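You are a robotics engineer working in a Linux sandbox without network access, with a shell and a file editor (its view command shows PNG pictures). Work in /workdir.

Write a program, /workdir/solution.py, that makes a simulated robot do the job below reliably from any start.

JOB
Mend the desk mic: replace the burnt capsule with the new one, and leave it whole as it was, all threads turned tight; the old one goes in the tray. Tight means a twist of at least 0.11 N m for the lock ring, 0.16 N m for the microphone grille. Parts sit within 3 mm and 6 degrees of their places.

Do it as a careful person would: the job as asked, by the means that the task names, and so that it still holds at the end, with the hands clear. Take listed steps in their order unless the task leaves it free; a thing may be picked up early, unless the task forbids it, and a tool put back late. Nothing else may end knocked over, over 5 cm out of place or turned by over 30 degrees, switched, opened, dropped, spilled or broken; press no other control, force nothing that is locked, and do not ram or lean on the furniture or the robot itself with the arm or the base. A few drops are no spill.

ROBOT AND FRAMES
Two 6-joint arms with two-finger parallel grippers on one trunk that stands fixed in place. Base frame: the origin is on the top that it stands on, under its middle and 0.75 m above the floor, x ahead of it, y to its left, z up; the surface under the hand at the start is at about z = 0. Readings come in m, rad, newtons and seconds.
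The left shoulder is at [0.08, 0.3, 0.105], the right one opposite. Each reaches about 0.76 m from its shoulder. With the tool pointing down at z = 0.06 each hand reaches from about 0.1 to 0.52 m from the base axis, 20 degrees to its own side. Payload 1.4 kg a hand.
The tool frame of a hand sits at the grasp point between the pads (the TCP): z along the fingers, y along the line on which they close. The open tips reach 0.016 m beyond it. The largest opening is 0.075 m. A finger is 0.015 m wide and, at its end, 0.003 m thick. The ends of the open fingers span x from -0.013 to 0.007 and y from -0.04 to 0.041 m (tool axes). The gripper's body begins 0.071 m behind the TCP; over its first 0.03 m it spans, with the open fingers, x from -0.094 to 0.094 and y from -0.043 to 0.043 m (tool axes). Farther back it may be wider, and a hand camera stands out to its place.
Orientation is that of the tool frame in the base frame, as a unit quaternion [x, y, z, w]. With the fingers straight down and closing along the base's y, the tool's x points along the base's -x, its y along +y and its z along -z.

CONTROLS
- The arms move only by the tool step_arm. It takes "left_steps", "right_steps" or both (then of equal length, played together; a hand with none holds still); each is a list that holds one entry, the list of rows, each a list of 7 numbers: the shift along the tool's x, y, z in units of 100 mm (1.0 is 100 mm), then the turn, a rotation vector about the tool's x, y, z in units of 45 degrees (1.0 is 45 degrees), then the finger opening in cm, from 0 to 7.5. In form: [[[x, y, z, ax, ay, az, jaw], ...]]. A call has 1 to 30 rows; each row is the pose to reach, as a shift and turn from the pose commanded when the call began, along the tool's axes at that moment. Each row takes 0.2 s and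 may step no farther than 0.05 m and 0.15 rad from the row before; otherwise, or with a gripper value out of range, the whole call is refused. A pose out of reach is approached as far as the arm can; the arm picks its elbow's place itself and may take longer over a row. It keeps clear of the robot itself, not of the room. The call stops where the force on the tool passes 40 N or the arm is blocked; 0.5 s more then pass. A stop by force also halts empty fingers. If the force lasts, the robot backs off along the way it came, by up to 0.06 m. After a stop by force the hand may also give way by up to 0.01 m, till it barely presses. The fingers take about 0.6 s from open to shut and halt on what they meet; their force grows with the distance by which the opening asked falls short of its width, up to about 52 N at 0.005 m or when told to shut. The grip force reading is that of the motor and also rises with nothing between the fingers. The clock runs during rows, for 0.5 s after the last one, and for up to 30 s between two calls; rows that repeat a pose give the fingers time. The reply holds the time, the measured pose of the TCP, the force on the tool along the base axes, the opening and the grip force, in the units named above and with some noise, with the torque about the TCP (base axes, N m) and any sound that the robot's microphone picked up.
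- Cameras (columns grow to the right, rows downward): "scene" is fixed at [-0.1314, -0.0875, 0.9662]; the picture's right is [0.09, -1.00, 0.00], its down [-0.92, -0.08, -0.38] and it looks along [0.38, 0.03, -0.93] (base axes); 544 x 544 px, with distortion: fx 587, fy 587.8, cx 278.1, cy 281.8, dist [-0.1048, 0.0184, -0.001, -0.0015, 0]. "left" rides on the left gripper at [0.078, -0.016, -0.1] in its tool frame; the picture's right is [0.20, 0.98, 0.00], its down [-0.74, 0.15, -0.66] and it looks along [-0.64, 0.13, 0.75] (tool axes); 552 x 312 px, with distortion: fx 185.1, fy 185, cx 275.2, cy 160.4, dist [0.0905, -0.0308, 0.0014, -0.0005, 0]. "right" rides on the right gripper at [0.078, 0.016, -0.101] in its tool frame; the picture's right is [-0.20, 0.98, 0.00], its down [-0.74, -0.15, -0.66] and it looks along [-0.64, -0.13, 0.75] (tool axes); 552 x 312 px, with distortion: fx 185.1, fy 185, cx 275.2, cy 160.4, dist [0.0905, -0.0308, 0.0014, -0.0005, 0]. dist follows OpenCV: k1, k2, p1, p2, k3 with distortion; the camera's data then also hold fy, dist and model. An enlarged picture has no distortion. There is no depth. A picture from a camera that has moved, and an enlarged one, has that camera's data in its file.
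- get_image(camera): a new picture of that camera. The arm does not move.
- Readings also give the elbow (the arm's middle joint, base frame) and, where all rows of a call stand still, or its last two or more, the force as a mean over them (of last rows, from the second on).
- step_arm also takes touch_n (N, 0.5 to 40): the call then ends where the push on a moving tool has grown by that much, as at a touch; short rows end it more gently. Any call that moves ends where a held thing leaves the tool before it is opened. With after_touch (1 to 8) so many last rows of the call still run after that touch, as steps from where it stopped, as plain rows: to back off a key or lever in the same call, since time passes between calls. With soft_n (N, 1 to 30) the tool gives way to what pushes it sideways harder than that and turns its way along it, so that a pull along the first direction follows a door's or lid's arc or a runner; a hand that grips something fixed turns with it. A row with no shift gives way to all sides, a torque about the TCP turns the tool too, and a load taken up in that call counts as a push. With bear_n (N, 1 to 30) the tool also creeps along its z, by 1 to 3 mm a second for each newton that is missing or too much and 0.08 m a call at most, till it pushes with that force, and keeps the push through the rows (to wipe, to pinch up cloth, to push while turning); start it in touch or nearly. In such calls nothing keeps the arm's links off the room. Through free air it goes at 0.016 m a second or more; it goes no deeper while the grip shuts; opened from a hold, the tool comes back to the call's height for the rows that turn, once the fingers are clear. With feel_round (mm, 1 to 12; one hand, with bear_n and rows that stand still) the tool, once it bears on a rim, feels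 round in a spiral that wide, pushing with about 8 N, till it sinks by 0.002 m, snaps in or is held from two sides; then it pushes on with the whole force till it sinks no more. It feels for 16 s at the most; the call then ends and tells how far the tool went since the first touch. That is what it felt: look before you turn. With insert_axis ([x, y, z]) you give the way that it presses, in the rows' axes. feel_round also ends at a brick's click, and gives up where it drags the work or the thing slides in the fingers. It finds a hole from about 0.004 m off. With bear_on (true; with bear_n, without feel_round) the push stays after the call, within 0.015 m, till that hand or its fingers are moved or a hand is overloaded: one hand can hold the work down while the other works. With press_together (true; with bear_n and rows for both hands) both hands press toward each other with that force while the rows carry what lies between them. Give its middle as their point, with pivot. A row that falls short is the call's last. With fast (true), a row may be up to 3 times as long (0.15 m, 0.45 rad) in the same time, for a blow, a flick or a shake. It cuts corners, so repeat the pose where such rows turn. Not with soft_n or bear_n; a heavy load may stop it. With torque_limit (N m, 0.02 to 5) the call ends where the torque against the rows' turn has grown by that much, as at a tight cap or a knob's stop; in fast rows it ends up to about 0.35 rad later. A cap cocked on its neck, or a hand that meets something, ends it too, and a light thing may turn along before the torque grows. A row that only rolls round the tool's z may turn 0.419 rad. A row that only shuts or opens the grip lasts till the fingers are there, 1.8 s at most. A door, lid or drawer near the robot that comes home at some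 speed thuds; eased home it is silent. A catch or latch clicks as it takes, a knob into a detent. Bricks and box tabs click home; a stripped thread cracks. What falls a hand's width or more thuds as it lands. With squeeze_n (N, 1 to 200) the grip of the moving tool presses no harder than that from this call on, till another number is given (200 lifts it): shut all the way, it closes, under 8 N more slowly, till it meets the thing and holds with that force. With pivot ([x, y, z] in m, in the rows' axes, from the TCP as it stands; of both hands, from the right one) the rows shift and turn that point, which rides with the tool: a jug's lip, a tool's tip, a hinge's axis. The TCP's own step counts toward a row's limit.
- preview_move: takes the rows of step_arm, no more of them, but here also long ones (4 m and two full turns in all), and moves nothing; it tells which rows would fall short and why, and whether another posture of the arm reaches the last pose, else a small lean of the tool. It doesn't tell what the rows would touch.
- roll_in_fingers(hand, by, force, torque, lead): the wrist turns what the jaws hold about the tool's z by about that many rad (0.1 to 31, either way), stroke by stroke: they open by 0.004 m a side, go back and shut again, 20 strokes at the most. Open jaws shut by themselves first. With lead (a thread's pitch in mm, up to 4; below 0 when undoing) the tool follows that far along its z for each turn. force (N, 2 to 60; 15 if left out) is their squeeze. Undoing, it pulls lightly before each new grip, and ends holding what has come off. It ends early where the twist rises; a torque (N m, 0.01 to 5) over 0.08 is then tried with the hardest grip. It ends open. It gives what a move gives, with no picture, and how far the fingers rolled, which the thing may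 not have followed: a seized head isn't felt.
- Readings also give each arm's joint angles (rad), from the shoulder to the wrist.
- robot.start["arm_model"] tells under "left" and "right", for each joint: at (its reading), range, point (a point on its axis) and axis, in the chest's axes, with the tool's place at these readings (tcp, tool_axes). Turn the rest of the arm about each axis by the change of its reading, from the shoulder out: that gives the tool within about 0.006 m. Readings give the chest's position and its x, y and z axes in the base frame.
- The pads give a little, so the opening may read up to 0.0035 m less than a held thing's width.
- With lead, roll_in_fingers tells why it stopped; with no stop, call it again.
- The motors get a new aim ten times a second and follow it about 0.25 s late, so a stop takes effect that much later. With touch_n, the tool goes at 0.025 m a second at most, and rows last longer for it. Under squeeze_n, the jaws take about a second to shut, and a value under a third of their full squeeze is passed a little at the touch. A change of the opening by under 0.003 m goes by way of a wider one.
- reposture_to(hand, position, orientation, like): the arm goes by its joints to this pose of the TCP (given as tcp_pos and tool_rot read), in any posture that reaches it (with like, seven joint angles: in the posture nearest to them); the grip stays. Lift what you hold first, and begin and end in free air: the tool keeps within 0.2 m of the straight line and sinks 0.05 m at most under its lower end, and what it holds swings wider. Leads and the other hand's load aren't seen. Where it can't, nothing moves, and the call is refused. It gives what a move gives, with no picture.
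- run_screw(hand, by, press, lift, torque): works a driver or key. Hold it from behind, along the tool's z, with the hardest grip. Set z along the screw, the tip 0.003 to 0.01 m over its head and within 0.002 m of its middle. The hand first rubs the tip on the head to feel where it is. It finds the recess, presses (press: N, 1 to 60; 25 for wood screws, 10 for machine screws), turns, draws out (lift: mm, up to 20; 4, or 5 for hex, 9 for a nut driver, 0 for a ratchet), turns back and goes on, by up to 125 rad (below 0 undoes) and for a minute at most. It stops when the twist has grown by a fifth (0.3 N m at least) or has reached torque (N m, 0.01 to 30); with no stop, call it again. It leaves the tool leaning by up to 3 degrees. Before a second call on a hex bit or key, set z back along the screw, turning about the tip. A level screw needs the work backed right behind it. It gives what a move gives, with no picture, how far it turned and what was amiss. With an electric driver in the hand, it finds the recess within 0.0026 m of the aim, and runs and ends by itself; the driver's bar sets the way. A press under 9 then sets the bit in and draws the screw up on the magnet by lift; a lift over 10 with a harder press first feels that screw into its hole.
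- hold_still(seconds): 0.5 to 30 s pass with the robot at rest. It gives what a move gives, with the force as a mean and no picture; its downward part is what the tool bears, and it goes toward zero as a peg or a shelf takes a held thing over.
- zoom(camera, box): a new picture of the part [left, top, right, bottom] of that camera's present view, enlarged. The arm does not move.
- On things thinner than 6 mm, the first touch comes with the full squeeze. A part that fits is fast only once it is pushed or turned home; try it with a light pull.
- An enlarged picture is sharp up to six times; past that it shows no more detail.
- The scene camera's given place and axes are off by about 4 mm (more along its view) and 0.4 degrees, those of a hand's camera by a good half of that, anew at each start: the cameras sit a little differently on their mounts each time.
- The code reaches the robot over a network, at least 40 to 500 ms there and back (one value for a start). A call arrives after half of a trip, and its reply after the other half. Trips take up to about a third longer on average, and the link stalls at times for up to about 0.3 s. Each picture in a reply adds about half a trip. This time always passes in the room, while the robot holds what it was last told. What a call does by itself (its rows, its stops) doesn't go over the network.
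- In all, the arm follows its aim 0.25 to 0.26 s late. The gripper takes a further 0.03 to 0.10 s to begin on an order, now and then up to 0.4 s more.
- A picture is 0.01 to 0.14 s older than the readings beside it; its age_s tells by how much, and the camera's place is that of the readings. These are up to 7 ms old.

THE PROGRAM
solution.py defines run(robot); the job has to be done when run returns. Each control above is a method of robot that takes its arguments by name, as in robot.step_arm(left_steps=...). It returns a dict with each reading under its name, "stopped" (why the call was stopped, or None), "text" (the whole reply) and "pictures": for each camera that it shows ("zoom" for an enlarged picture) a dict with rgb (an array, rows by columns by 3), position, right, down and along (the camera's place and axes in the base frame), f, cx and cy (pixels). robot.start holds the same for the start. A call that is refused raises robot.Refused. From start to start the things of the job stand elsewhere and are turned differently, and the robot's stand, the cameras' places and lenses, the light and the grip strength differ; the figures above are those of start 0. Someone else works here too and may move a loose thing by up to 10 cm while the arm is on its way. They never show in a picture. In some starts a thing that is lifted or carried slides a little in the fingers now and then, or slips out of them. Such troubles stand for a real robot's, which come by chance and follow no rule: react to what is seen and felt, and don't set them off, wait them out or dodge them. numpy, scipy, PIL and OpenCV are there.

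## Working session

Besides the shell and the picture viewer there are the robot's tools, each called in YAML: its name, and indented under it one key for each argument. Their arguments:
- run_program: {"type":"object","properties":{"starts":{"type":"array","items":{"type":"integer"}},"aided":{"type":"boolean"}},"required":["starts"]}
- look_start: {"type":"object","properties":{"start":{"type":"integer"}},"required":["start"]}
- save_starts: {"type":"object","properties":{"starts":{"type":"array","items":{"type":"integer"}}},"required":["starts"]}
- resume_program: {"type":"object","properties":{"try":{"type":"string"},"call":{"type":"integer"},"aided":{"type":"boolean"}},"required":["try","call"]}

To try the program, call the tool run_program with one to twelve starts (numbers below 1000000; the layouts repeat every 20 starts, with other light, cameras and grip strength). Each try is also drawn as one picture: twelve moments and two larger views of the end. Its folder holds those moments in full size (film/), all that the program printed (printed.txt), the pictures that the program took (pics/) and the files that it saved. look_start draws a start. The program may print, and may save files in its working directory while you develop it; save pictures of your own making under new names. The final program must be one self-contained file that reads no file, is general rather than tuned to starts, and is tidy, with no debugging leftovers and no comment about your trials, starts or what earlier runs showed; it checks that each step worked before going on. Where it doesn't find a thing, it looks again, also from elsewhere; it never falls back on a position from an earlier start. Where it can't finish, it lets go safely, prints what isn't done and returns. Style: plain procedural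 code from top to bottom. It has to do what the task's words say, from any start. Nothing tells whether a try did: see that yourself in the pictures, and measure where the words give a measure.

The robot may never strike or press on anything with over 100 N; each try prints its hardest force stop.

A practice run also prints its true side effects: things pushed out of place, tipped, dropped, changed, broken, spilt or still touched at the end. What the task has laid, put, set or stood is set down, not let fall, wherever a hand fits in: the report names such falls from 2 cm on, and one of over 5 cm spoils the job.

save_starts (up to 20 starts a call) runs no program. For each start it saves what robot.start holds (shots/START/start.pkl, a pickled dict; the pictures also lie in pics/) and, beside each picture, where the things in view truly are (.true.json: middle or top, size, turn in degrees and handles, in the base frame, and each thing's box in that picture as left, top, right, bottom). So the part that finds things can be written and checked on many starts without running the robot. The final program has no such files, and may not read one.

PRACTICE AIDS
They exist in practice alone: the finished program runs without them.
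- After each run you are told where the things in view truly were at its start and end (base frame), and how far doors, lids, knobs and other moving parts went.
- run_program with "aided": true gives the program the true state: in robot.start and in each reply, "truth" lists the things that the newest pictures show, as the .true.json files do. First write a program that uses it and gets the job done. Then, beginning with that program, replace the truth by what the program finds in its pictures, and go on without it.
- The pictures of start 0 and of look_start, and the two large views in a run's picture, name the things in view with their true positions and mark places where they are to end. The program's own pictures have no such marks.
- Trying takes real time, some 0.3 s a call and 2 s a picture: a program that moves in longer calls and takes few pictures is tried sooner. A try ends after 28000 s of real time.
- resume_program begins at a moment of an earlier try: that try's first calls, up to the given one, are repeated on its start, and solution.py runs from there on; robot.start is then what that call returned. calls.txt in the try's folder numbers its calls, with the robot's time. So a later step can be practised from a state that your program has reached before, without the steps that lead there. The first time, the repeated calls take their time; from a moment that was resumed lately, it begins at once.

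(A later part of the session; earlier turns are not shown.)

run_program:
  starts: [60,61,62,63,64,65,66,67,68,69,70,71]
  aided: false

```text
start 60: the program ran to its end; ended at 839 s after 491 calls; force stops 0; side effects: none; picture: runs/026_start60/film.png
truly, at the start (base frame, m): capsule middle [0.267, -0.239, 0.023], turned 43.0 degrees; foam windscreen middle [0.231, -0.085, 0.123], turned -90.0 degrees; microphone grille middle [0.231, -0.085, 0.111], turned -90.0 degrees; caps lock key middle [0.403, 0.265, 0.026], slid to -0.0 (shut 0.0, open 0.004); tab key middle [0.421, 0.27, 0.027], slid to -0.0 (shut 0.0, open 0.004); left shift key middle [0.385, 0.258, 0.026], slid to -0.0 (shut 0.0, open 0.004); tilde key middle [0.44, 0.277, 0.028], slid to -0.0 (shut 0.0, open 0.004); left control key middle [0.365, 0.265, 0.025], slid to -0.0 (shut 0.0, open 0.004); q key middle [0.424, 0.246, 0.027], slid to -0.0 (shut 0.0, open 0.004); one key middle [0.442, 0.258, 0.028], slid to -0.0 (shut 0.0, open 0.004); a key middle [0.406, 0.239, 0.026], slid to -0.0 (shut 0.0, open 0.004); escape key middle [0.463, 0.28, 0.029], slid to -0.0 (shut 0.0, open 0.004); system key middle [0.367, 0.241, 0.025], slid to -0.0 (shut 0.0, open 0.004); small speaker middle [0.383, 0.312, 0.008], turned -104.0 degrees; red wire middle [0.363, 0.312, 0.012]; z key middle [0.388, 0.227, 0.025], slid to -0.0 (shut 0.0, open 0.004)
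truly, at the end (base frame, m): foam windscreen middle [0.228, -0.087, 0.123], turned -90.0 degrees; microphone grille middle [0.228, -0.087, 0.111], turned 149.0 degrees; burnt capsule middle [0.235, 0.177, 0.027], turned -73.0 degrees; scrap tray top [0.231, 0.176, 0.01], turned -90.0 degrees; plush toy middle [0.281, 0.578, 0.021]; jack plug middle [0.26, 0.442, 0.005], turned -91.0 degrees; patch cable middle [0.307, 0.503, 0.003]; desk mic leaflet middle [0.433, -0.197, 0.115], turned -90.0 degrees; jack plug middle [0.39, 0.503, 0.005], turned -25.0 degrees; wire connector middle [0.391, 0.548, 0.002], turned -95.0 degrees; microphone cable middle [0.391, 0.598, 0.005]; dock power button middle [0.502, -0.41, 0.052], slid to -0.0 (shut 0.0, open 0.002); kitchen scale middle [0.32, -0.52, 0.009], turned -90.0 degrees; cable strap roll middle [0.459, 0.506, 0.018], turned -39.0 degrees; desk mic middle [0.228, -0.087, 0.051], turned -90.0 degrees; jumper lead middle [0.457, 0.58, 0.019]
truly, parts that move: caps lock key slides from 0 (shut) to 4 (open) mm: -0 at the start, -0 to -0 on the way, -0 at the end; tab key slides from 0 (shut) to 4 (open) mm: -0 at the start, -0 to -0 on the way, -0 at the end; left shift key slides from 0 (shut) to 4 (open) mm: -0 at the start, -0 to -0 on the way, -0 at the end; tilde key slides from 0 (shut) to 4 (open) mm: -0 at the start, -0 to -0 on the way, -0 at the end; left control key slides from 0 (shut) to 4 (open) mm: -0 at the start, -0 to -0 on the way, -0 at the end; q key slides from 0 (shut) to 4 (open) mm: -0 at the start, -0 to -0 on the way, -0 at the end; one key slides from 0 (shut) to 4 (open) mm: -0 at the start, -0 to -0 on the way, -0 at the end; a key slides from 0 (shut) to 4 (open) mm: -0 at the start,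 -0 to -0 on the way, -0 at the end
The mic is mended.

start 61: the program ran to its end; ended at 770 s after 492 calls; force stops 0; side effects: none; picture: runs/026_start61/film.png
truly, at the start (base frame, m): capsule middle [0.184, -0.205, 0.023], turned 120.0 degrees; foam windscreen middle [0.231, -0.085, 0.123], turned -90.0 degrees; microphone grille middle [0.231, -0.085, 0.111], turned -90.0 degrees; scrap tray top [0.231, 0.177, 0.01], turned -90.0 degrees; caps lock key middle [0.403, 0.265, 0.026], slid to -0.0 (shut 0.0, open 0.004); tab key middle [0.421, 0.27, 0.027], slid to -0.0 (shut 0.0, open 0.004); left shift key middle [0.385, 0.258, 0.026], slid to -0.0 (shut 0.0, open 0.004); tilde key middle [0.44, 0.277, 0.028], slid to -0.0 (shut 0.0, open 0.004); left control key middle [0.365, 0.265, 0.025], slid to -0.0 (shut 0.0, open 0.004); q key middle [0.424, 0.246, 0.027], slid to -0.0 (shut 0.0, open 0.004); one key middle [0.442, 0.258, 0.028], slid to -0.0 (shut 0.0, open 0.004); a key middle [0.406, 0.239, 0.026], slid to -0.0 (shut 0.0, open 0.004); escape key middle [0.463, 0.28, 0.029], slid to -0.0 (shut 0.0, open 0.004); system key middle [0.367, 0.241, 0.025], slid to -0.0 (shut 0.0, open 0.004); small speaker middle [0.383, 0.312, 0.008], turned -104.0 degrees; red wire middle [0.363, 0.312, 0.012]
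truly, at the end (base frame, m): foam windscreen middle [0.229, -0.086, 0.123], turned -90.0 degrees; microphone grille middle [0.229, -0.087, 0.111], turned 147.0 degrees; burnt capsule middle [0.23, 0.177, 0.027], turned -67.0 degrees; scrap tray top [0.231, 0.177, 0.01], turned -90.0 degrees; plush toy middle [0.281, 0.578, 0.021]; jack plug middle [0.26, 0.442, 0.005], turned -91.0 degrees; patch cable middle [0.307, 0.503, 0.003]; desk mic leaflet middle [0.433, -0.197, 0.115], turned -90.0 degrees; jack plug middle [0.39, 0.503, 0.005], turned -25.0 degrees; wire connector middle [0.391, 0.548, 0.002], turned -95.0 degrees; microphone cable middle [0.391, 0.598, 0.005]; kitchen scale middle [0.32, -0.52, 0.009], turned -90.0 degrees; dock power button middle [0.502, -0.41, 0.052], slid to -0.0 (shut 0.0, open 0.002); desk mic middle [0.229, -0.087, 0.051], turned -90.0 degrees; cable strap roll middle [0.459, 0.506, 0.018], turned -39.0 degrees; jumper lead middle [0.457, 0.58, 0.019]
truly, parts that move: caps lock key slides from 0 (shut) to 4 (open) mm: -0 at the start, -0 to -0 on the way, -0 at the end; tab key slides from 0 (shut) to 4 (open) mm: -0 at the start, -0 to -0 on the way, -0 at the end; left shift key slides from 0 (shut) to 4 (open) mm: -0 at the start, -0 to -0 on the way, -0 at the end; tilde key slides from 0 (shut) to 4 (open) mm: -0 at the start, -0 to -0 on the way, -0 at the end; left control key slides from 0 (shut) to 4 (open) mm: -0 at the start, -0 to -0 on the way, -0 at the end; q key slides from 0 (shut) to 4 (open) mm: -0 at the start, -0 to -0 on the way, -0 at the end; one key slides from 0 (shut) to 4 (open) mm: -0 at the start, -0 to -0 on the way, -0 at the end; a key slides from 0 (shut) to 4 (open) mm: -0 at the start, -0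 to -0 on the way, -0 at the end
The mic is mended.

start 62: the program ran to its end; ended at 973 s after 475 calls; force stops 0; side effects: none; picture: runs/026_start62/film.png
truly, at the start (base frame, m): capsule middle [0.303, -0.329, 0.023], turned 112.0 degrees; foam windscreen middle [0.231, -0.135, 0.123], turned -90.0 degrees; microphone grille middle [0.231, -0.135, 0.111], turned -90.0 degrees; scrap tray top [0.231, 0.127, 0.01], turned -90.0 degrees; small speaker middle [0.383, 0.262, 0.008], turned -104.0 degrees; red wire middle [0.363, 0.262, 0.012]; wooden plug middle [0.415, 0.275, 0.003], turned -90.0 degrees; tab key middle [0.421, 0.22, 0.027], slid to -0.0 (shut 0.0, open 0.004); tilde key middle [0.44, 0.227, 0.028], slid to -0.0 (shut 0.0, open 0.004); speaker lead middle [0.425, 0.285, 0.002]; caps lock key middle [0.403, 0.215, 0.026], slid to -0.0 (shut 0.0, open 0.004); left control key middle [0.365, 0.215, 0.025], slid to -0.0 (shut 0.0, open 0.004); left shift key middle [0.385, 0.208, 0.026], slid to -0.0 (shut 0.0, open 0.004); escape key middle [0.463, 0.23, 0.029], slid to -0.0 (shut 0.0, open 0.004); one key middle [0.442, 0.208, 0.028], slid to -0.0 (shut 0.0, open 0.004); adapter cord middle [0.475, 0.303, 0.01]
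truly, at the end (base frame, m): foam windscreen middle [0.227, -0.137, 0.123], turned -89.0 degrees; microphone grille middle [0.227, -0.137, 0.111], turned 127.0 degrees; burnt capsule middle [0.235, 0.125, 0.027], turned -62.0 degrees; scrap tray top [0.231, 0.127, 0.01], turned -90.0 degrees; plush toy middle [0.281, 0.528, 0.021]; patch cable middle [0.307, 0.453, 0.003]; desk mic leaflet middle [0.433, -0.247, 0.115], turned -90.0 degrees; jack plug middle [0.26, 0.392, 0.005], turned -91.0 degrees; mute box lead middle [0.343, 0.667, 0.066]; microphone cable middle [0.391, 0.548, 0.005]; wire connector middle [0.391, 0.498, 0.002], turned -95.0 degrees; desk mic middle [0.227, -0.137, 0.051], turned -94.0 degrees; jack plug middle [0.39, 0.453, 0.005], turned -25.0 degrees; cream project board middle [0.251, -0.135, 0.003], turned -90.0 degrees; white test notes sheet middle [0.296, 0.746, 0.052], its own corners [[0.19, 0.818, 0.056], [0.264, 0.624, 0.028], [0.403, 0.676, 0.036], [0.327, 0.866, 0.086]], 100% lying open; jumper lead middle [0.457, 0.53, 0.019]
truly, parts that move: tab key slides from 0 (shut) to 4 (open) mm: -0 at the start, -0 to -0 on the way, -0 at the end; tilde key slides from 0 (shut) to 4 (open) mm: -0 at the start, -0 to -0 on the way, -0 at the end; caps lock key slides from 0 (shut) to 4 (open) mm: -0 at the start, -0 to -0 on the way, -0 at the end; left control key slides from 0 (shut) to 4 (open) mm: -0 at the start, -0 to -0 on the way, -0 at the end; left shift key slides from 0 (shut) to 4 (open) mm: -0 at the start, -0 to -0 on the way, -0 at the end; escape key slides from 0 (shut) to 4 (open) mm: -0 at the start, -0 to -0 on the way, -0 at the end; one key slides from 0 (shut) to 4 (open) mm: -0 at the start, -0 to -0 on the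 way, -0 at the end; right control key slides from 0 (shut) to 4 (open) mm: -0 at the start, -0 to -0 on the way, -0 at the end
The mic is mended.

start 63: the program ran to its end; ended at 896 s after 504 calls; force stops 0; side effects: none; picture: runs/026_start63/film.png
truly, at the start (base frame, m): capsule middle [0.227, -0.236, 0.023], turned 67.0 degrees; foam windscreen middle [0.231, -0.085, 0.123], turned -90.0 degrees; scrap tray top [0.231, 0.177, 0.01], turned -90.0 degrees; caps lock key middle [0.403, 0.265, 0.026], slid to -0.0 (shut 0.0, open 0.004); tab key middle [0.421, 0.27, 0.027], slid to -0.0 (shut 0.0, open 0.004); left shift key middle [0.385, 0.258, 0.026], slid to -0.0 (shut 0.0, open 0.004); tilde key middle [0.44, 0.277, 0.028], slid to -0.0 (shut 0.0, open 0.004); left control key middle [0.365, 0.265, 0.025], slid to -0.0 (shut 0.0, open 0.004); q key middle [0.424, 0.246, 0.027], slid to -0.0 (shut 0.0, open 0.004); one key middle [0.442, 0.258, 0.028], slid to -0.0 (shut 0.0, open 0.004); a key middle [0.406, 0.239, 0.026], slid to -0.0 (shut 0.0, open 0.004); escape key middle [0.463, 0.28, 0.029], slid to -0.0 (shut 0.0, open 0.004); small speaker middle [0.383, 0.312, 0.008], turned -104.0 degrees; system key middle [0.367, 0.241, 0.025], slid to -0.0 (shut 0.0, open 0.004); red wire middle [0.363, 0.312, 0.012]; z key middle [0.388, 0.227, 0.025], slid to -0.0 (shut 0.0, open 0.004)
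truly, at the end (base frame, m): foam windscreen middle [0.23, -0.091, 0.123], turned -90.0 degrees; microphone grille middle [0.23, -0.091, 0.111], turned 77.0 degrees; burnt capsule middle [0.235, 0.177, 0.027], turned -66.0 degrees; scrap tray top [0.231, 0.176, 0.01], turned -90.0 degrees; plush toy middle [0.281, 0.578, 0.021]; patch cable middle [0.307, 0.503, 0.003]; desk mic leaflet middle [0.433, -0.197, 0.115], turned -90.0 degrees; jack plug middle [0.39, 0.503, 0.005], turned -25.0 degrees; wire connector middle [0.391, 0.548, 0.002], turned -95.0 degrees; microphone cable middle [0.391, 0.598, 0.005]; kitchen scale middle [0.32, -0.52, 0.009], turned -90.0 degrees; dock power button middle [0.502, -0.41, 0.052], slid to -0.0 (shut 0.0, open 0.002); desk mic middle [0.23, -0.091, 0.051], turned -96.0 degrees; cable strap roll middle [0.459, 0.506, 0.018], turned -39.0 degrees; jumper lead middle [0.457, 0.58, 0.019]; red wire middle [0.363, 0.312, 0.012]
truly, parts that move: caps lock key slides from 0 (shut) to 4 (open) mm: -0 at the start, -0 to -0 on the way, -0 at the end; tab key slides from 0 (shut) to 4 (open) mm: -0 at the start, -0 to -0 on the way, -0 at the end; left shift key slides from 0 (shut) to 4 (open) mm: -0 at the start, -0 to -0 on the way, -0 at the end; tilde key slides from 0 (shut) to 4 (open) mm: -0 at the start, -0 to -0 on the way, -0 at the end; left control key slides from 0 (shut) to 4 (open) mm: -0 at the start, -0 to -0 on the way, -0 at the end; q key slides from 0 (shut) to 4 (open) mm: -0 at the start, -0 to -0 on the way, -0 at the end; one key slides from 0 (shut) to 4 (open) mm: -0 at the start, -0 to -0 on the way, -0 at the end; a key slides from 0 (shut) to 4 (open) mm: -0 at the start, -0 to -0 on the way, -0 at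 the end
Trying again, since the grille is not where it was
The mic is mended.

start 64: the program ran to its end; ended at 774 s after 492 calls; force stops 0; side effects: none; picture: runs/026_start64/film.png
truly, at the start (base frame, m): capsule middle [0.237, -0.306, 0.023], turned 14.0 degrees; foam windscreen middle [0.231, -0.085, 0.123], turned -90.0 degrees; scrap tray top [0.231, 0.177, 0.01], turned -90.0 degrees; caps lock key middle [0.403, 0.265, 0.026], slid to -0.0 (shut 0.0, open 0.004); tab key middle [0.421, 0.27, 0.027], slid to -0.0 (shut 0.0, open 0.004); left shift key middle [0.385, 0.258, 0.026], slid to -0.0 (shut 0.0, open 0.004); tilde key middle [0.44, 0.277, 0.028], slid to -0.0 (shut 0.0, open 0.004); left control key middle [0.365, 0.265, 0.025], slid to -0.0 (shut 0.0, open 0.004); q key middle [0.424, 0.246, 0.027], slid to -0.0 (shut 0.0, open 0.004); one key middle [0.442, 0.258, 0.028], slid to -0.0 (shut 0.0, open 0.004); a key middle [0.406, 0.239, 0.026], slid to -0.0 (shut 0.0, open 0.004); small speaker middle [0.383, 0.312, 0.008], turned -104.0 degrees; red wire middle [0.363, 0.312, 0.012]; system key middle [0.367, 0.241, 0.025], slid to -0.0 (shut 0.0, open 0.004); escape key middle [0.463, 0.28, 0.029], slid to -0.0 (shut 0.0, open 0.004); z key middle [0.388, 0.227, 0.025], slid to -0.0 (shut 0.0, open 0.004)
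truly, at the end (base frame, m): foam windscreen middle [0.229, -0.086, 0.123], turned -90.0 degrees; microphone grille middle [0.23, -0.086, 0.111], turned 146.0 degrees; burnt capsule middle [0.233, 0.173, 0.027], turned -65.0 degrees; scrap tray top [0.231, 0.177, 0.01], turned -90.0 degrees; plush toy middle [0.281, 0.578, 0.021]; jack plug middle [0.26, 0.442, 0.005], turned -91.0 degrees; patch cable middle [0.307, 0.503, 0.003]; jack plug middle [0.39, 0.503, 0.005], turned -25.0 degrees; wire connector middle [0.391, 0.548, 0.002], turned -95.0 degrees; desk mic leaflet middle [0.433, -0.197, 0.115], turned -90.0 degrees; microphone cable middle [0.391, 0.598, 0.005]; kitchen scale middle [0.32, -0.52, 0.009], turned -90.0 degrees; cable strap roll middle [0.459, 0.506, 0.018], turned -39.0 degrees; jumper lead middle [0.457, 0.58, 0.019]; desk mic middle [0.23, -0.086, 0.051], turned -89.0 degrees; barrel plug middle [0.447, 0.422, 0.005], turned -80.0 degrees
truly, parts that move: caps lock key slides from 0 (shut) to 4 (open) mm: -0 at the start, -0 to -0 on the way, -0 at the end; tab key slides from 0 (shut) to 4 (open) mm: -0 at the start, -0 to -0 on the way, -0 at the end; left shift key slides from 0 (shut) to 4 (open) mm: -0 at the start, -0 to -0 on the way, -0 at the end; tilde key slides from 0 (shut) to 4 (open) mm: -0 at the start, -0 to -0 on the way, -0 at the end; left control key slides from 0 (shut) to 4 (open) mm: -0 at the start, -0 to -0 on the way, -0 at the end; q key slides from 0 (shut) to 4 (open) mm: -0 at the start, -0 to -0 on the way, -0 at the end; one key slides from 0 (shut) to 4 (open) mm: -0 at the start, -0 to -0 on the way, -0 at the end; a key slides from 0 (shut) to 4 (open) mm: -0 at the start, -0 to -0 on the way, -0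 at the end
The mic is mended.

start 65: the program ran to its end; ended at 839 s after 486 calls; force stops 0; side effects: none; picture: runs/026_start65/film.png
truly, at the start (base frame, m): capsule middle [0.283, -0.18, 0.023], turned -137.0 degrees; foam windscreen middle [0.231, -0.085, 0.123], turned -90.0 degrees; microphone grille middle [0.231, -0.085, 0.111], turned -90.0 degrees; caps lock key middle [0.403, 0.265, 0.026], slid to -0.0 (shut 0.0, open 0.004); tab key middle [0.421, 0.27, 0.027], slid to -0.0 (shut 0.0, open 0.004); left shift key middle [0.385, 0.258, 0.026], slid to -0.0 (shut 0.0, open 0.004); tilde key middle [0.44, 0.277, 0.028], slid to -0.0 (shut 0.0, open 0.004); left control key middle [0.365, 0.265, 0.025], slid to -0.0 (shut 0.0, open 0.004); q key middle [0.424, 0.246, 0.027], slid to -0.0 (shut 0.0, open 0.004); one key middle [0.442, 0.258, 0.028], slid to -0.0 (shut 0.0, open 0.004); a key middle [0.406, 0.239, 0.026], slid to -0.0 (shut 0.0, open 0.004); system key middle [0.367, 0.241, 0.025], slid to -0.0 (shut 0.0, open 0.004); escape key middle [0.463, 0.28, 0.029], slid to -0.0 (shut 0.0, open 0.004); red wire middle [0.363, 0.312, 0.012]; small speaker middle [0.383, 0.312, 0.008], turned -104.0 degrees; z key middle [0.388, 0.227, 0.025], slid to -0.0 (shut 0.0, open 0.004)
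truly, at the end (base frame, m): foam windscreen middle [0.225, -0.083, 0.123], turned 136.0 degrees; microphone grille middle [0.225, -0.083, 0.111], turned 7.0 degrees; plush toy middle [0.281, 0.578, 0.021]; jack plug middle [0.26, 0.442, 0.005], turned -91.0 degrees; patch cable middle [0.307, 0.503, 0.003]; mute box middle [0.251, 0.674, 0.014], turned -74.0 degrees; desk mic leaflet middle [0.433, -0.197, 0.115], turned -90.0 degrees; jack plug middle [0.39, 0.503, 0.005], turned -25.0 degrees; wire connector middle [0.391, 0.548, 0.002], turned -95.0 degrees; microphone cable middle [0.391, 0.598, 0.005]; kitchen scale middle [0.32, -0.52, 0.009], turned -90.0 degrees; cable strap roll middle [0.459, 0.506, 0.018], turned -39.0 degrees; desk mic middle [0.225, -0.083, 0.051], turned -110.0 degrees; jumper lead middle [0.457, 0.58, 0.019]; cream project board middle [0.251, -0.085, 0.003], turned -90.0 degrees; barrel plug middle [0.447, 0.422, 0.005], turned -80.0 degrees
truly, parts that move: caps lock key slides from 0 (shut) to 4 (open) mm: -0 at the start, -0 to -0 on the way, -0 at the end; tab key slides from 0 (shut) to 4 (open) mm: -0 at the start, -0 to -0 on the way, -0 at the end; left shift key slides from 0 (shut) to 4 (open) mm: -0 at the start, -0 to -0 on the way, -0 at the end; tilde key slides from 0 (shut) to 4 (open) mm: -0 at the start, -0 to -0 on the way, -0 at the end; left control key slides from 0 (shut) to 4 (open) mm: -0 at the start, -0 to -0 on the way, -0 at the end; q key slides from 0 (shut) to 4 (open) mm: -0 at the start, -0 to -0 on the way, -0 at the end; one key slides from 0 (shut) to 4 (open) mm: -0 at the start, -0 to -0 on the way, -0 at the end; a key slides from 0 (shut) to 4 (open) mm: -0 at the start, -0 to -0 on the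 way, -0 at the end
The mic is mended.

start 66: the program ran to its end; ended at 759 s after 484 calls; force stops 0; side effects: none; picture: runs/026_start66/film.png
truly, at the start (base frame, m): capsule middle [0.317, -0.251, 0.023], turned 105.0 degrees; foam windscreen middle [0.231, -0.085, 0.123], turned -90.0 degrees; microphone grille middle [0.231, -0.085, 0.111], turned -90.0 degrees; scrap tray top [0.231, 0.177, 0.01], turned -90.0 degrees; caps lock key middle [0.403, 0.265, 0.026], slid to -0.0 (shut 0.0, open 0.004); tab key middle [0.421, 0.27, 0.027], slid to -0.0 (shut 0.0, open 0.004); left shift key middle [0.385, 0.258, 0.026], slid to -0.0 (shut 0.0, open 0.004); tilde key middle [0.44, 0.277, 0.028], slid to -0.0 (shut 0.0, open 0.004); left control key middle [0.365, 0.265, 0.025], slid to -0.0 (shut 0.0, open 0.004); q key middle [0.424, 0.246, 0.027], slid to -0.0 (shut 0.0, open 0.004); one key middle [0.442, 0.258, 0.028], slid to -0.0 (shut 0.0, open 0.004); a key middle [0.406, 0.239, 0.026], slid to -0.0 (shut 0.0, open 0.004); system key middle [0.367, 0.241, 0.025], slid to -0.0 (shut 0.0, open 0.004); escape key middle [0.463, 0.28, 0.029], slid to -0.0 (shut 0.0, open 0.004); red wire middle [0.363, 0.312, 0.012]; small speaker middle [0.383, 0.312, 0.008], turned -104.0 degrees
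truly, at the end (base frame, m): foam windscreen middle [0.229, -0.09, 0.123], turned -104.0 degrees; microphone grille middle [0.229, -0.089, 0.111], turned 144.0 degrees; burnt capsule middle [0.229, 0.174, 0.027], turned -68.0 degrees; scrap tray top [0.231, 0.177, 0.01], turned -90.0 degrees; plush toy middle [0.281, 0.578, 0.021]; jack plug middle [0.26, 0.442, 0.005], turned -91.0 degrees; patch cable middle [0.307, 0.503, 0.003]; desk mic leaflet middle [0.433, -0.197, 0.115], turned -90.0 degrees; jack plug middle [0.39, 0.503, 0.005], turned -25.0 degrees; wire connector middle [0.391, 0.548, 0.002], turned -95.0 degrees; microphone cable middle [0.391, 0.598, 0.005]; kitchen scale middle [0.32, -0.52, 0.009], turned -90.0 degrees; desk mic middle [0.229, -0.089, 0.051], turned -93.0 degrees; cable strap roll middle [0.459, 0.506, 0.018], turned -39.0 degrees; jumper lead middle [0.457, 0.58, 0.019]; cream project board middle [0.251, -0.085, 0.003], turned -90.0 degrees
truly, parts that move: caps lock key slides from 0 (shut) to 4 (open) mm: -0 at the start, -0 to -0 on the way, -0 at the end; tab key slides from 0 (shut) to 4 (open) mm: -0 at the start, -0 to -0 on the way, -0 at the end; left shift key slides from 0 (shut) to 4 (open) mm: -0 at the start, -0 to -0 on the way, -0 at the end; tilde key slides from 0 (shut) to 4 (open) mm: -0 at the start, -0 to -0 on the way, -0 at the end; left control key slides from 0 (shut) to 4 (open) mm: -0 at the start, -0 to -0 on the way, -0 at the end; q key slides from 0 (shut) to 4 (open) mm: -0 at the start, -0 to -0 on the way, -0 at the end; one key slides from 0 (shut) to 4 (open) mm: -0 at the start, -0 to -0 on the way, -0 at the end; a key slides from 0 (shut) to 4 (open) mm: -0 at the start, -0 to -0 on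 the way, -0 at the end
The mic is mended.

start 67: the program ran to its end; ended at 815 s after 468 calls; force stops 0; side effects: none; picture: runs/026_start67/film.png
truly, at the start (base frame, m): capsule middle [0.194, -0.191, 0.023], turned -75.0 degrees; foam windscreen middle [0.231, -0.085, 0.123], turned -90.0 degrees; microphone grille middle [0.231, -0.085, 0.111], turned -90.0 degrees; scrap tray top [0.231, 0.177, 0.01], turned -90.0 degrees; caps lock key middle [0.403, 0.265, 0.026], slid to -0.0 (shut 0.0, open 0.004); tab key middle [0.421, 0.27, 0.027], slid to -0.0 (shut 0.0, open 0.004); left shift key middle [0.385, 0.258, 0.026], slid to -0.0 (shut 0.0, open 0.004); tilde key middle [0.44, 0.277, 0.028], slid to -0.0 (shut 0.0, open 0.004); left control key middle [0.365, 0.265, 0.025], slid to -0.0 (shut 0.0, open 0.004); q key middle [0.424, 0.246, 0.027], slid to -0.0 (shut 0.0, open 0.004); one key middle [0.442, 0.258, 0.028], slid to -0.0 (shut 0.0, open 0.004); a key middle [0.406, 0.239, 0.026], slid to -0.0 (shut 0.0, open 0.004); escape key middle [0.463, 0.28, 0.029], slid to -0.0 (shut 0.0, open 0.004); system key middle [0.367, 0.241, 0.025], slid to -0.0 (shut 0.0, open 0.004); small speaker middle [0.383, 0.312, 0.008], turned -104.0 degrees; red wire middle [0.363, 0.312, 0.012]
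truly, at the end (base frame, m): foam windscreen middle [0.228, -0.095, 0.123], turned -91.0 degrees; microphone grille middle [0.229, -0.095, 0.111], turned 142.0 degrees; burnt capsule middle [0.231, 0.169, 0.027], turned -64.0 degrees; scrap tray top [0.231, 0.176, 0.01], turned -90.0 degrees; plush toy middle [0.281, 0.578, 0.021]; jack plug middle [0.26, 0.442, 0.005], turned -91.0 degrees; patch cable middle [0.307, 0.503, 0.003]; desk mic leaflet middle [0.433, -0.197, 0.115], turned -90.0 degrees; jack plug middle [0.39, 0.503, 0.005], turned -25.0 degrees; microphone cable middle [0.391, 0.598, 0.005]; mute box lead middle [0.343, 0.717, 0.066]; kitchen scale middle [0.32, -0.52, 0.009], turned -90.0 degrees; desk mic middle [0.229, -0.095, 0.051], turned -96.0 degrees; cable strap roll middle [0.459, 0.506, 0.018], turned -39.0 degrees; jumper lead middle [0.457, 0.58, 0.019]; red wire middle [0.363, 0.312, 0.012]
truly, parts that move: caps lock key slides from 0 (shut) to 4 (open) mm: -0 at the start, -0 to -0 on the way, -0 at the end; tab key slides from 0 (shut) to 4 (open) mm: -0 at the start, -0 to -0 on the way, -0 at the end; left shift key slides from 0 (shut) to 4 (open) mm: -0 at the start, -0 to -0 on the way, -0 at the end; tilde key slides from 0 (shut) to 4 (open) mm: -0 at the start, -0 to -0 on the way, -0 at the end; left control key slides from 0 (shut) to 4 (open) mm: -0 at the start, -0 to -0 on the way, -0 at the end; q key slides from 0 (shut) to 4 (open) mm: -0 at the start, -0 to -0 on the way, -0 at the end; one key slides from 0 (shut) to 4 (open) mm: -0 at the start, -0 to -0 on the way, -0 at the end; a key slides from 0 (shut) to 4 (open) mm: -0 at the start, -0 to -0 on the way, -0 at the end
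The mic is mended.

start 68: the program ran to its end; ended at 835 s after 508 calls; force stops 0; side effects: none; picture: runs/026_start68/film.png
truly, at the start (base frame, m): capsule middle [0.192, -0.413, 0.023], turned -21.0 degrees; foam windscreen middle [0.231, -0.185, 0.123], turned -90.0 degrees; microphone grille middle [0.231, -0.185, 0.111], turned -90.0 degrees; scrap tray top [0.231, 0.077, 0.01], turned -90.0 degrees; barrel plug middle [0.447, 0.322, 0.005], turned -80.0 degrees; desk mic leaflet middle [0.433, -0.297, 0.115], turned -90.0 degrees; speaker lead middle [0.425, 0.235, 0.002]; wooden plug middle [0.415, 0.225, 0.003], turned -90.0 degrees; small speaker middle [0.383, 0.212, 0.008], turned -104.0 degrees; red wire middle [0.363, 0.212, 0.012]; adapter cord middle [0.475, 0.253, 0.01]; tilde key middle [0.44, 0.177, 0.028], slid to -0.0 (shut 0.0, open 0.004); tab key middle [0.421, 0.17, 0.027], slid to -0.0 (shut 0.0, open 0.004); desk mic middle [0.231, -0.185, 0.051], turned -90.0 degrees; caps lock key middle [0.403, 0.165, 0.026], slid to -0.0 (shut 0.0, open 0.004); escape key middle [0.463, 0.18, 0.029], slid to -0.0 (shut 0.0, open 0.004)
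truly, at the end (base frame, m): foam windscreen middle [0.229, -0.186, 0.123], turned -90.0 degrees; microphone grille middle [0.23, -0.186, 0.111], turned 150.0 degrees; burnt capsule middle [0.208, 0.052, 0.027], turned -51.0 degrees; scrap tray top [0.231, 0.077, 0.01], turned -90.0 degrees; plush toy middle [0.281, 0.478, 0.021]; mute box lead middle [0.343, 0.617, 0.066]; desk mic leaflet middle [0.433, -0.297, 0.115], turned -90.0 degrees; desk mic middle [0.23, -0.186, 0.051], turned -88.0 degrees; patch cable middle [0.307, 0.403, 0.003]; white test notes sheet middle [0.296, 0.696, 0.052], its own corners [[0.19, 0.768, 0.056], [0.264, 0.574, 0.028], [0.403, 0.626, 0.036], [0.327, 0.816, 0.086]], 100% lying open; cream project board middle [0.251, -0.185, 0.003], turned -90.0 degrees; microphone cable middle [0.391, 0.498, 0.005]; wire connector middle [0.391, 0.448, 0.002], turned -95.0 degrees; red tin lid middle [0.304, 0.717, 0.02], turned -72.0 degrees; jack plug middle [0.39, 0.403, 0.005], turned -25.0 degrees; white wiring sheet middle [0.32, 0.738, 0.064], its own corners [[0.213, 0.808, 0.07], [0.29, 0.618, 0.03], [0.427, 0.67, 0.048], [0.349, 0.859, 0.096]], 100% lying open
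truly, parts that move: tilde key slides from 0 (shut) to 4 (open) mm: -0 at the start, -0 to -0 on the way, -0 at the end; tab key slides from 0 (shut) to 4 (open) mm: -0 at the start, -0 to -0 on the way, -0 at the end; caps lock key slides from 0 (shut) to 4 (open) mm: -0 at the start, -0 to -0 on the way, -0 at the end; escape key slides from 0 (shut) to 4 (open) mm: -0 at the start, -0 to -0 on the way, -0 at the end; right control key slides from 0 (shut) to 4 (open) mm: -0 at the start, -0 to -0 on the way, -0 at the end; menu key slides from 0 (shut) to 4 (open) mm: -0 at the start, -0 to -0 on the way, -0 at the end; function key slides from 0 (shut) to 4 (open) mm: -0 at the start, -0 to -0 on the way, -0 at the end; right shift key slides from 0 (shut) to 4 (open) mm: -0 at the start, -0 to -0 on the way, -0 at the end
Trying again, since the liner is not where it was
The mic is mended.

start 69: the program ran to its end; ended at 784 s after 464 calls; force stops 0; side effects: none; picture: runs/026_start69/film.png
truly, at the start (base frame, m): capsule middle [0.22, -0.362, 0.023], turned -75.0 degrees; foam windscreen middle [0.231, -0.185, 0.123], turned -90.0 degrees; microphone grille middle [0.231, -0.185, 0.111], turned -90.0 degrees; scrap tray top [0.231, 0.077, 0.01], turned -90.0 degrees; barrel plug middle [0.447, 0.322, 0.005], turned -80.0 degrees; desk mic leaflet middle [0.433, -0.297, 0.115], turned -90.0 degrees; speaker lead middle [0.425, 0.235, 0.002]; wooden plug middle [0.415, 0.225, 0.003], turned -90.0 degrees; small speaker middle [0.383, 0.212, 0.008], turned -104.0 degrees; red wire middle [0.363, 0.212, 0.012]; adapter cord middle [0.475, 0.253, 0.01]; tilde key middle [0.44, 0.177, 0.028], slid to -0.0 (shut 0.0, open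 0.004); tab key middle [0.421, 0.17, 0.027], slid to -0.0 (shut 0.0, open 0.004); caps lock key middle [0.403, 0.165, 0.026], slid to -0.0 (shut 0.0, open 0.004); desk mic middle [0.231, -0.185, 0.051], turned -90.0 degrees; jack plug middle [0.39, 0.403, 0.005], turned -25.0 degrees
truly, at the end (base frame, m): foam windscreen middle [0.228, -0.185, 0.123], turned -92.0 degrees; microphone grille middle [0.227, -0.185, 0.111], turned 167.0 degrees; burnt capsule middle [0.227, 0.067, 0.027], turned -54.0 degrees; scrap tray top [0.231, 0.077, 0.01], turned -90.0 degrees; mute box middle [0.251, 0.574, 0.014], turned -74.0 degrees; plush toy middle [0.281, 0.478, 0.021]; mute box lead middle [0.343, 0.617, 0.066]; desk mic leaflet middle [0.433, -0.297, 0.115], turned -90.0 degrees; desk mic middle [0.227, -0.185, 0.051], turned -86.0 degrees; white test notes sheet middle [0.296, 0.696, 0.052], its own corners [[0.19, 0.768, 0.056], [0.264, 0.574, 0.028], [0.403, 0.626, 0.036], [0.327, 0.816, 0.086]], 100% lying open; patch cable middle [0.307, 0.403, 0.003]; cream project board middle [0.251, -0.185, 0.003], turned -90.0 degrees; microphone cable middle [0.391, 0.498, 0.005]; wire connector middle [0.391, 0.448, 0.002], turned -95.0 degrees; red tin lid middle [0.304, 0.717, 0.02], turned -72.0 degrees; white wiring sheet middle [0.32, 0.738, 0.064], its own corners [[0.213, 0.808, 0.07], [0.29, 0.618, 0.03], [0.427, 0.67, 0.048], [0.349, 0.859, 0.096]], 100% lying open
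truly, parts that move: tilde key slides from 0 (shut) to 4 (open) mm: -0 at the start, -0 to -0 on the way, -0 at the end; tab key slides from 0 (shut) to 4 (open) mm: -0 at the start, -0 to -0 on the way, -0 at the end; caps lock key slides from 0 (shut) to 4 (open) mm: -0 at the start, -0 to -0 on the way, -0 at the end; right control key slides from 0 (shut) to 4 (open) mm: -0 at the start, -0 to -0 on the way, -0 at the end; menu key slides from 0 (shut) to 4 (open) mm: -0 at the start, -0 to -0 on the way, -0 at the end; function key slides from 0 (shut) to 4 (open) mm: -0 at the start, -0 to -0 on the way, -0 at the end; right shift key slides from 0 (shut) to 4 (open) mm: -0 at the start, -0 to -0 on the way, -0 at the end; right alt key slides from 0 (shut) to 4 (open) mm: -0 at the start, -0 to -0 on the way, -0 at the end
The mic is mended.

start 70: the program ran to its end; ended at 1022 s after 504 calls; force stops 0; side effects: none; picture: runs/026_start70/film.png
truly, at the start (base frame, m): capsule middle [0.264, -0.3, 0.023], turned 45.0 degrees; foam windscreen middle [0.231, -0.085, 0.123], turned -90.0 degrees; microphone grille middle [0.231, -0.085, 0.111], turned -90.0 degrees; scrap tray top [0.231, 0.177, 0.01], turned -90.0 degrees; caps lock key middle [0.403, 0.265, 0.026], slid to -0.0 (shut 0.0, open 0.004); tab key middle [0.421, 0.27, 0.027], slid to -0.0 (shut 0.0, open 0.004); left shift key middle [0.385, 0.258, 0.026], slid to -0.0 (shut 0.0, open 0.004); tilde key middle [0.44, 0.277, 0.028], slid to -0.0 (shut 0.0, open 0.004); left control key middle [0.365, 0.265, 0.025], slid to -0.0 (shut 0.0, open 0.004); q key middle [0.424, 0.246, 0.027], slid to -0.0 (shut 0.0, open 0.004); one key middle [0.442, 0.258, 0.028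], slid to -0.0 (shut 0.0, open 0.004); a key middle [0.406, 0.239, 0.026], slid to -0.0 (shut 0.0, open 0.004); system key middle [0.367, 0.241, 0.025], slid to -0.0 (shut 0.0, open 0.004); escape key middle [0.463, 0.28, 0.029], slid to -0.0 (shut 0.0, open 0.004); red wire middle [0.363, 0.312, 0.012]; small speaker middle [0.383, 0.312, 0.008], turned -104.0 degrees
truly, at the end (base frame, m): foam windscreen middle [0.229, -0.087, 0.123], turned -89.0 degrees; microphone grille middle [0.229, -0.086, 0.111], turned 26.0 degrees; burnt capsule middle [0.229, 0.173, 0.027], turned -68.0 degrees; scrap tray top [0.231, 0.177, 0.01], turned -90.0 degrees; plush toy middle [0.281, 0.578, 0.021]; jack plug middle [0.26, 0.442, 0.005], turned -91.0 degrees; patch cable middle [0.307, 0.503, 0.003]; desk mic leaflet middle [0.433, -0.197, 0.115], turned -90.0 degrees; jack plug middle [0.39, 0.503, 0.005], turned -25.0 degrees; wire connector middle [0.391, 0.548, 0.002], turned -95.0 degrees; microphone cable middle [0.391, 0.598, 0.005]; kitchen scale middle [0.32, -0.52, 0.009], turned -90.0 degrees; dock power button middle [0.502, -0.41, 0.052], slid to -0.0 (shut 0.0, open 0.002); desk mic middle [0.229, -0.086, 0.051], turned -91.0 degrees; cable strap roll middle [0.459, 0.506, 0.018], turned -39.0 degrees; jumper lead middle [0.457, 0.58, 0.019]
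truly, parts that move: caps lock key slides from 0 (shut) to 4 (open) mm: -0 at the start, -0 to -0 on the way, -0 at the end; tab key slides from 0 (shut) to 4 (open) mm: -0 at the start, -0 to -0 on the way, -0 at the end; left shift key slides from 0 (shut) to 4 (open) mm: -0 at the start, -0 to -0 on the way, -0 at the end; tilde key slides from 0 (shut) to 4 (open) mm: -0 at the start, -0 to -0 on the way, -0 at the end; left control key slides from 0 (shut) to 4 (open) mm: -0 at the start, -0 to -0 on the way, -0 at the end; q key slides from 0 (shut) to 4 (open) mm: -0 at the start, -0 to -0 on the way, -0 at the end; one key slides from 0 (shut) to 4 (open) mm: -0 at the start, -0 to -0 on the way, -0 at the end; a key slides from 0 (shut) to 4 (open) mm: -0 at the start, -0 to -0 on the way, -0 at the end
The mic is mended.

start 71: the program ran to its end; ended at 846 s after 458 calls; force stops 0; side effects: none; picture: runs/026_start71/film.png
truly, at the start (base frame, m): capsule middle [0.189, -0.385, 0.023], turned -135.0 degrees; foam windscreen middle [0.231, -0.185, 0.123], turned -90.0 degrees; microphone grille middle [0.231, -0.185, 0.111], turned -90.0 degrees; scrap tray top [0.231, 0.077, 0.01], turned -90.0 degrees; desk mic leaflet middle [0.433, -0.297, 0.115], turned -90.0 degrees; barrel plug middle [0.447, 0.322, 0.005], turned -80.0 degrees; speaker lead middle [0.425, 0.235, 0.002]; wooden plug middle [0.415, 0.225, 0.003], turned -90.0 degrees; small speaker middle [0.383, 0.212, 0.008], turned -104.0 degrees; red wire middle [0.363, 0.212, 0.012]; adapter cord middle [0.475, 0.253, 0.01]; tilde key middle [0.44, 0.177, 0.028], slid to -0.0 (shut 0.0, open 0.004); tab key middle [0.421, 0.17, 0.027], slid to -0.0 (shut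 0.0, open 0.004); desk mic middle [0.231, -0.185, 0.051], turned -90.0 degrees; jack plug middle [0.39, 0.403, 0.005], turned -25.0 degrees; caps lock key middle [0.403, 0.165, 0.026], slid to -0.0 (shut 0.0, open 0.004)
truly, at the end (base frame, m): foam windscreen middle [0.227, -0.186, 0.123], turned -88.0 degrees; microphone grille middle [0.227, -0.186, 0.111], turned 146.0 degrees; burnt capsule middle [0.227, 0.068, 0.027], turned -55.0 degrees; scrap tray top [0.231, 0.077, 0.01], turned -90.0 degrees; mute button middle [0.246, 0.565, 0.031], slid to -0.0 (shut 0.0, open 0.003); mute box middle [0.251, 0.574, 0.014], turned -74.0 degrees; plush toy middle [0.281, 0.478, 0.021]; mute box lead middle [0.343, 0.617, 0.066]; desk mic leaflet middle [0.433, -0.297, 0.115], turned -90.0 degrees; desk mic middle [0.227, -0.186, 0.051], turned -92.0 degrees; white test notes sheet middle [0.296, 0.696, 0.052], its own corners [[0.19, 0.768, 0.056], [0.264, 0.574, 0.028], [0.403, 0.626, 0.036], [0.327, 0.816, 0.086]], 100% lying open; patch cable middle [0.307, 0.403, 0.003]; cream project board middle [0.251, -0.185, 0.003], turned -90.0 degrees; microphone cable middle [0.391, 0.498, 0.005]; jack plug middle [0.26, 0.342, 0.005], turned -91.0 degrees; red tin lid middle [0.304, 0.717, 0.02], turned -72.0 degrees
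truly, parts that move: tilde key slides from 0 (shut) to 4 (open) mm: -0 at the start, -0 to -0 on the way, -0 at the end; tab key slides from 0 (shut) to 4 (open) mm: -0 at the start, -0 to -0 on the way, -0 at the end; caps lock key slides from 0 (shut) to 4 (open) mm: -0 at the start, -0 to -0 on the way, -0 at the end; mute button slides from 0 (shut) to 3 (open) mm: -0 at the start, -0 to -0 on the way, -0 at the end; right control key slides from 0 (shut) to 4 (open) mm: -0 at the start, -0 to -0 on the way, -0 at the end; menu key slides from 0 (shut) to 4 (open) mm: -0 at the start, -0 to -0 on the way, -0 at the end; function key slides from 0 (shut) to 4 (open) mm: -0 at the start, -0 to -0 on the way, -0 at the end; right alt key slides from 0 (shut) to 4 (open) mm: -0 at the start, -0 to -0 on the way, -0 at the end
The mic is mended.
```

View /workdir/runs/026_start65/film.png

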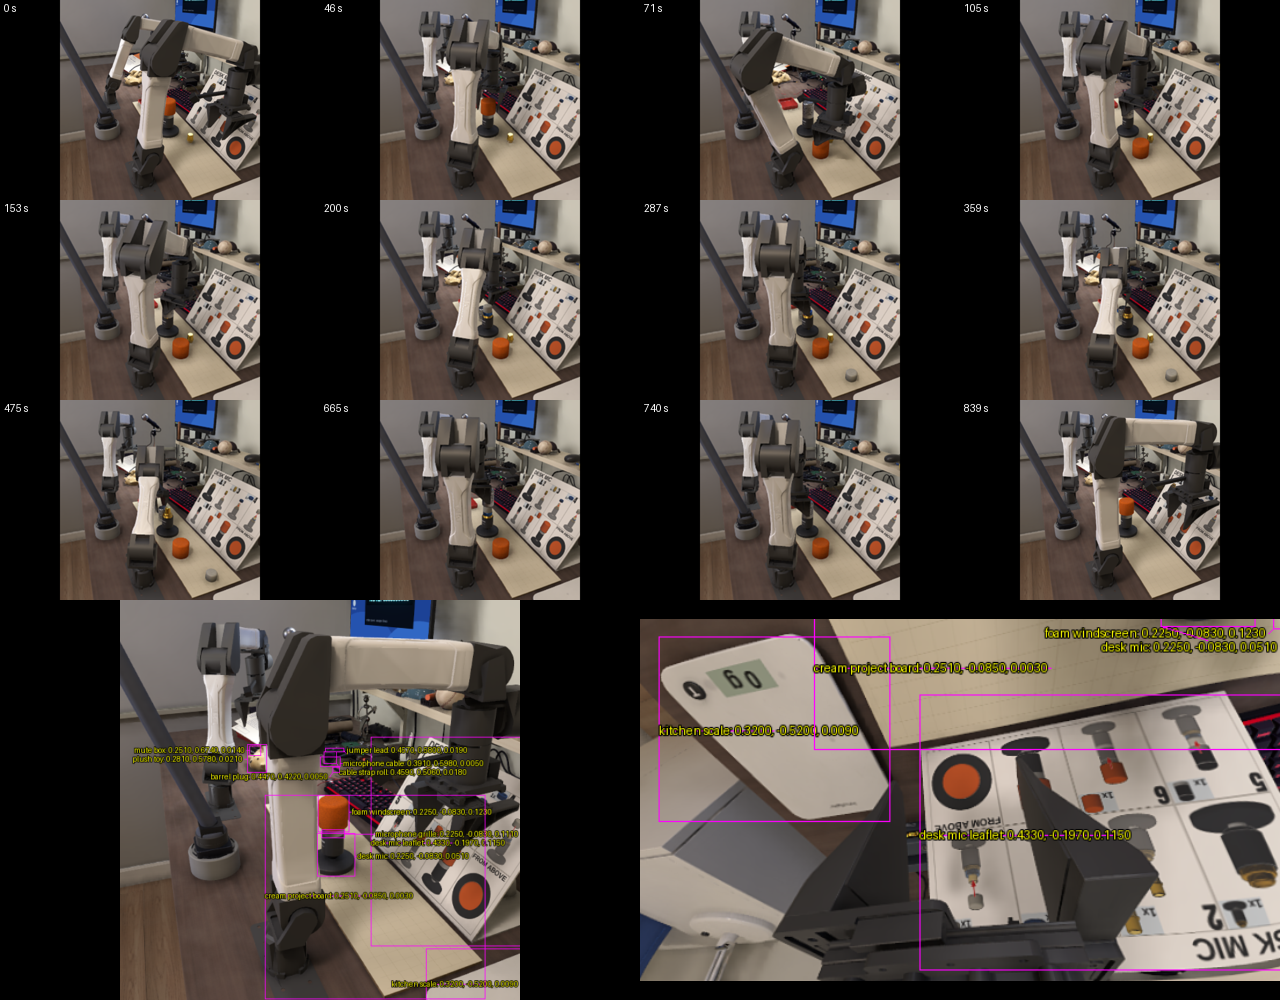

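View /workdir/runs/026_start68/film.png

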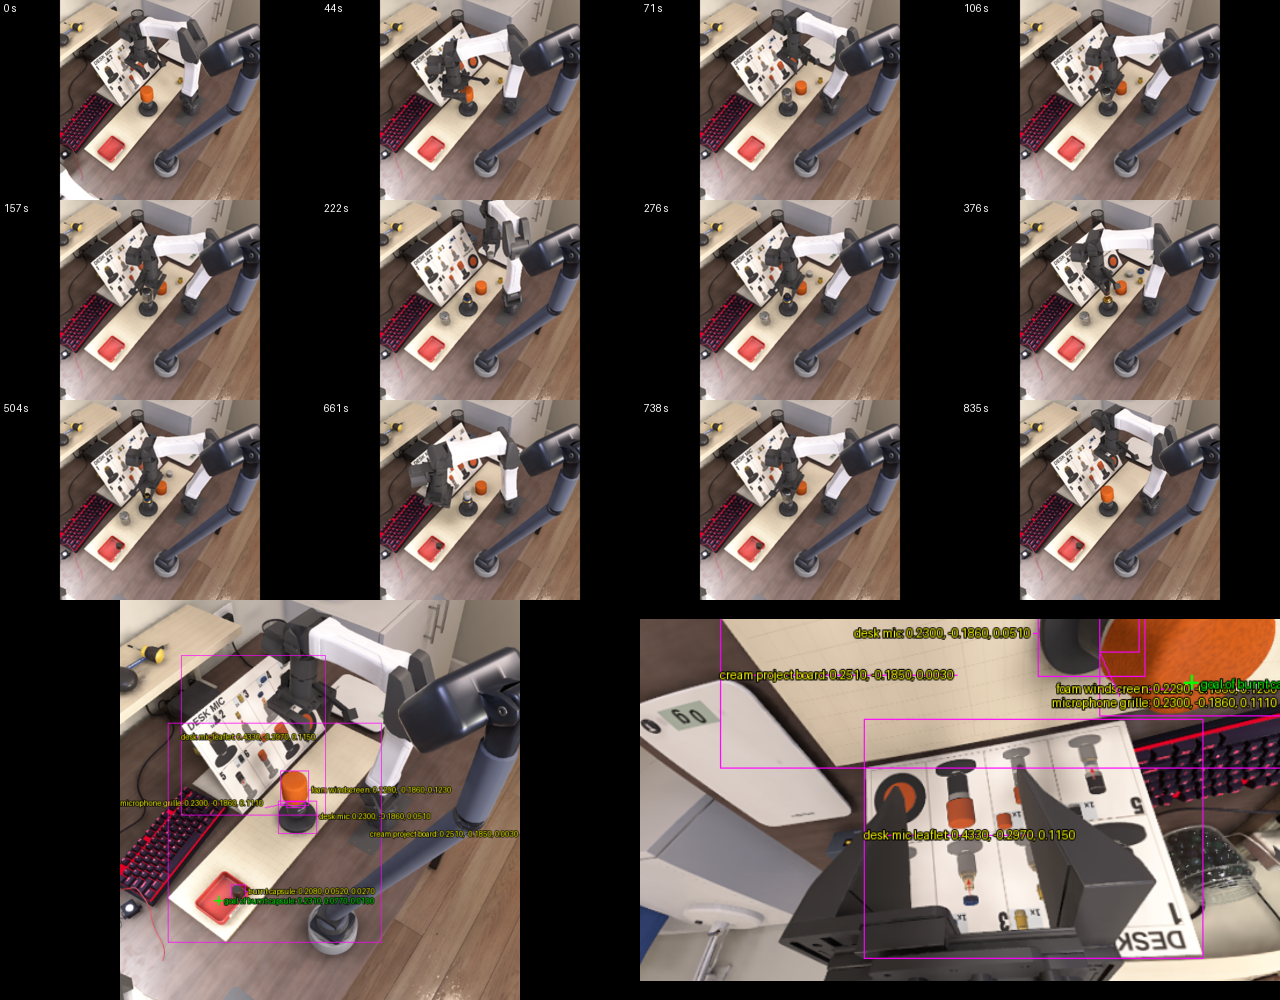

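```bash
cd /workdir && ls runs/026_start65 runs/026_start65/film; head -c 1500 runs/026_start65/calls.txt; wc runs/026_start65/calls.txt; ls runs/026_start65/pics | head -8;  ls runs/026_start65/pics | wc -l
```

```text
runs/026_start65:
calls.txt
film
film.png
pics
printed.txt
solution.py

runs/026_start65/film:
00_0s.png
01_46s.png
02_71s.png
03_105s.png
04_153s.png
05_200s.png
06_287s.png
07_359s.png
08_475s.png
09_665s.png
10_740s.png
11_839s.png
1 2.6 s step_arm
2 2.8 s zoom
3 8.1 s step_arm
4 11.1 s step_arm
5 11.3 s zoom
6 16.8 s step_arm
7 17.0 s zoom
8 20.1 s step_arm
9 20.4 s zoom
10 26.6 s step_arm
11 26.8 s zoom
12 30.1 s step_arm
13 30.3 s zoom
14 33.3 s step_arm
15 33.5 s get_image
16 35.5 s step_arm
17 38.2 s step_arm
18 38.4 s zoom
19 40.6 s step_arm
20 42.1 s step_arm
21 45.8 s step_arm
22 47.4 s step_arm
23 47.6 s zoom
24 50.0 s step_arm
25 53.1 s step_arm
26 53.4 s zoom
27 55.6 s step_arm
28 58.3 s step_arm
29 58.5 s get_image
30 60.9 s step_arm
31 61.1 s zoom
32 63.5 s step_arm
33 64.8 s step_arm
34 67.1 s step_arm
35 68.2 s step_arm
36 70.7 s step_arm
37 70.9 s zoom
38 72.0 s step_arm
39 74.5 s step_arm
40 76.6 s step_arm
41 76.8 s zoom
42 78.9 s step_arm
43 80.5 s step_arm
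44 82.0 s step_arm
45 85.5 s step_arm
46 87.0 s step_arm
47 87.2 s zoom
48 89.2 s step_arm
49 90.7 s step_arm
50 90.9 s zoom
51 93.5 s step_arm
52 97.7 s step_arm
53 98.6 s step_arm
54 99.7 s step_arm
55 103.4 s step_arm
56 104.9 s step_arm
57 105.1 s zoom
58 107.6 s step_arm
59 111.7 s step_arm
60 112.6 s step_arm
61 113.7 s step_arm
62 117.5 s step_arm
63 119.0 s step_arm
64 120.5 s step_arm
65 120.7 s zoom
66 123.0 s step_arm
67 127.1 s step_arm
68 128.1 s step_arm
69 129.2 s step_arm
70 132.9 s step_arm
71 134.5 s step_arm
72 136.0 s step_arm
73 137.5 s step_arm
74 137.7 s zoom
75 139.6 s step_arm
76 144.0 s step_arm
77 144.9 s step_arm
78 146.0 s step_arm
79 149.7 s step_arm
80 151.2 s step_arm
81 151.4 s zoom
82 153.3 s step_ 486 1944 9613 runs/026_start65/calls.txt
000_left.json
000_left.png
000_right.json
000_right.png
000_scene.json
000_scene.png
002_zoom.json
002_zoom.png
250
```

```bash
cd /workdir && for s in 65 68; do echo == $s; grep get_image runs/026_start$s/calls.txt | tr '\n' ';'; echo; ls runs/026_start$s/pics | grep -v zoom | grep png | tr '\n' ' '; echo; done
```

```text
== 65
15 33.5 s get_image;29 58.5 s get_image;99 187.8 s get_image;121 221.6 s get_image;187 346.0 s get_image;212 383.9 s get_image;213 384.2 s get_image;216 387.9 s get_image;218 391.1 s get_image;220 395.6 s get_image;223 400.1 s get_image;234 415.8 s get_image;
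000_left.png 000_right.png 000_scene.png 019_right.png 037_right.png 124_right.png 148_right.png 222_right.png 249_right.png 250_scene.png 253_right.png 255_right.png 257_right.png 260_right.png 272_right.png 
== 68
15 32.3 s get_image;30 55.4 s get_image;100 177.3 s get_image;127 218.6 s get_image;197 336.2 s get_image;223 375.5 s get_image;224 375.7 s get_image;227 380.4 s get_image;228 380.6 s get_image;239 393.8 s get_image;370 607.5 s get_image;
000_left.png 000_right.png 000_scene.png 019_right.png 037_right.png 124_right.png 154_right.png 232_right.png 260_right.png 261_scene.png 264_right.png 265_scene.png 276_right.png 415_right.png 
```

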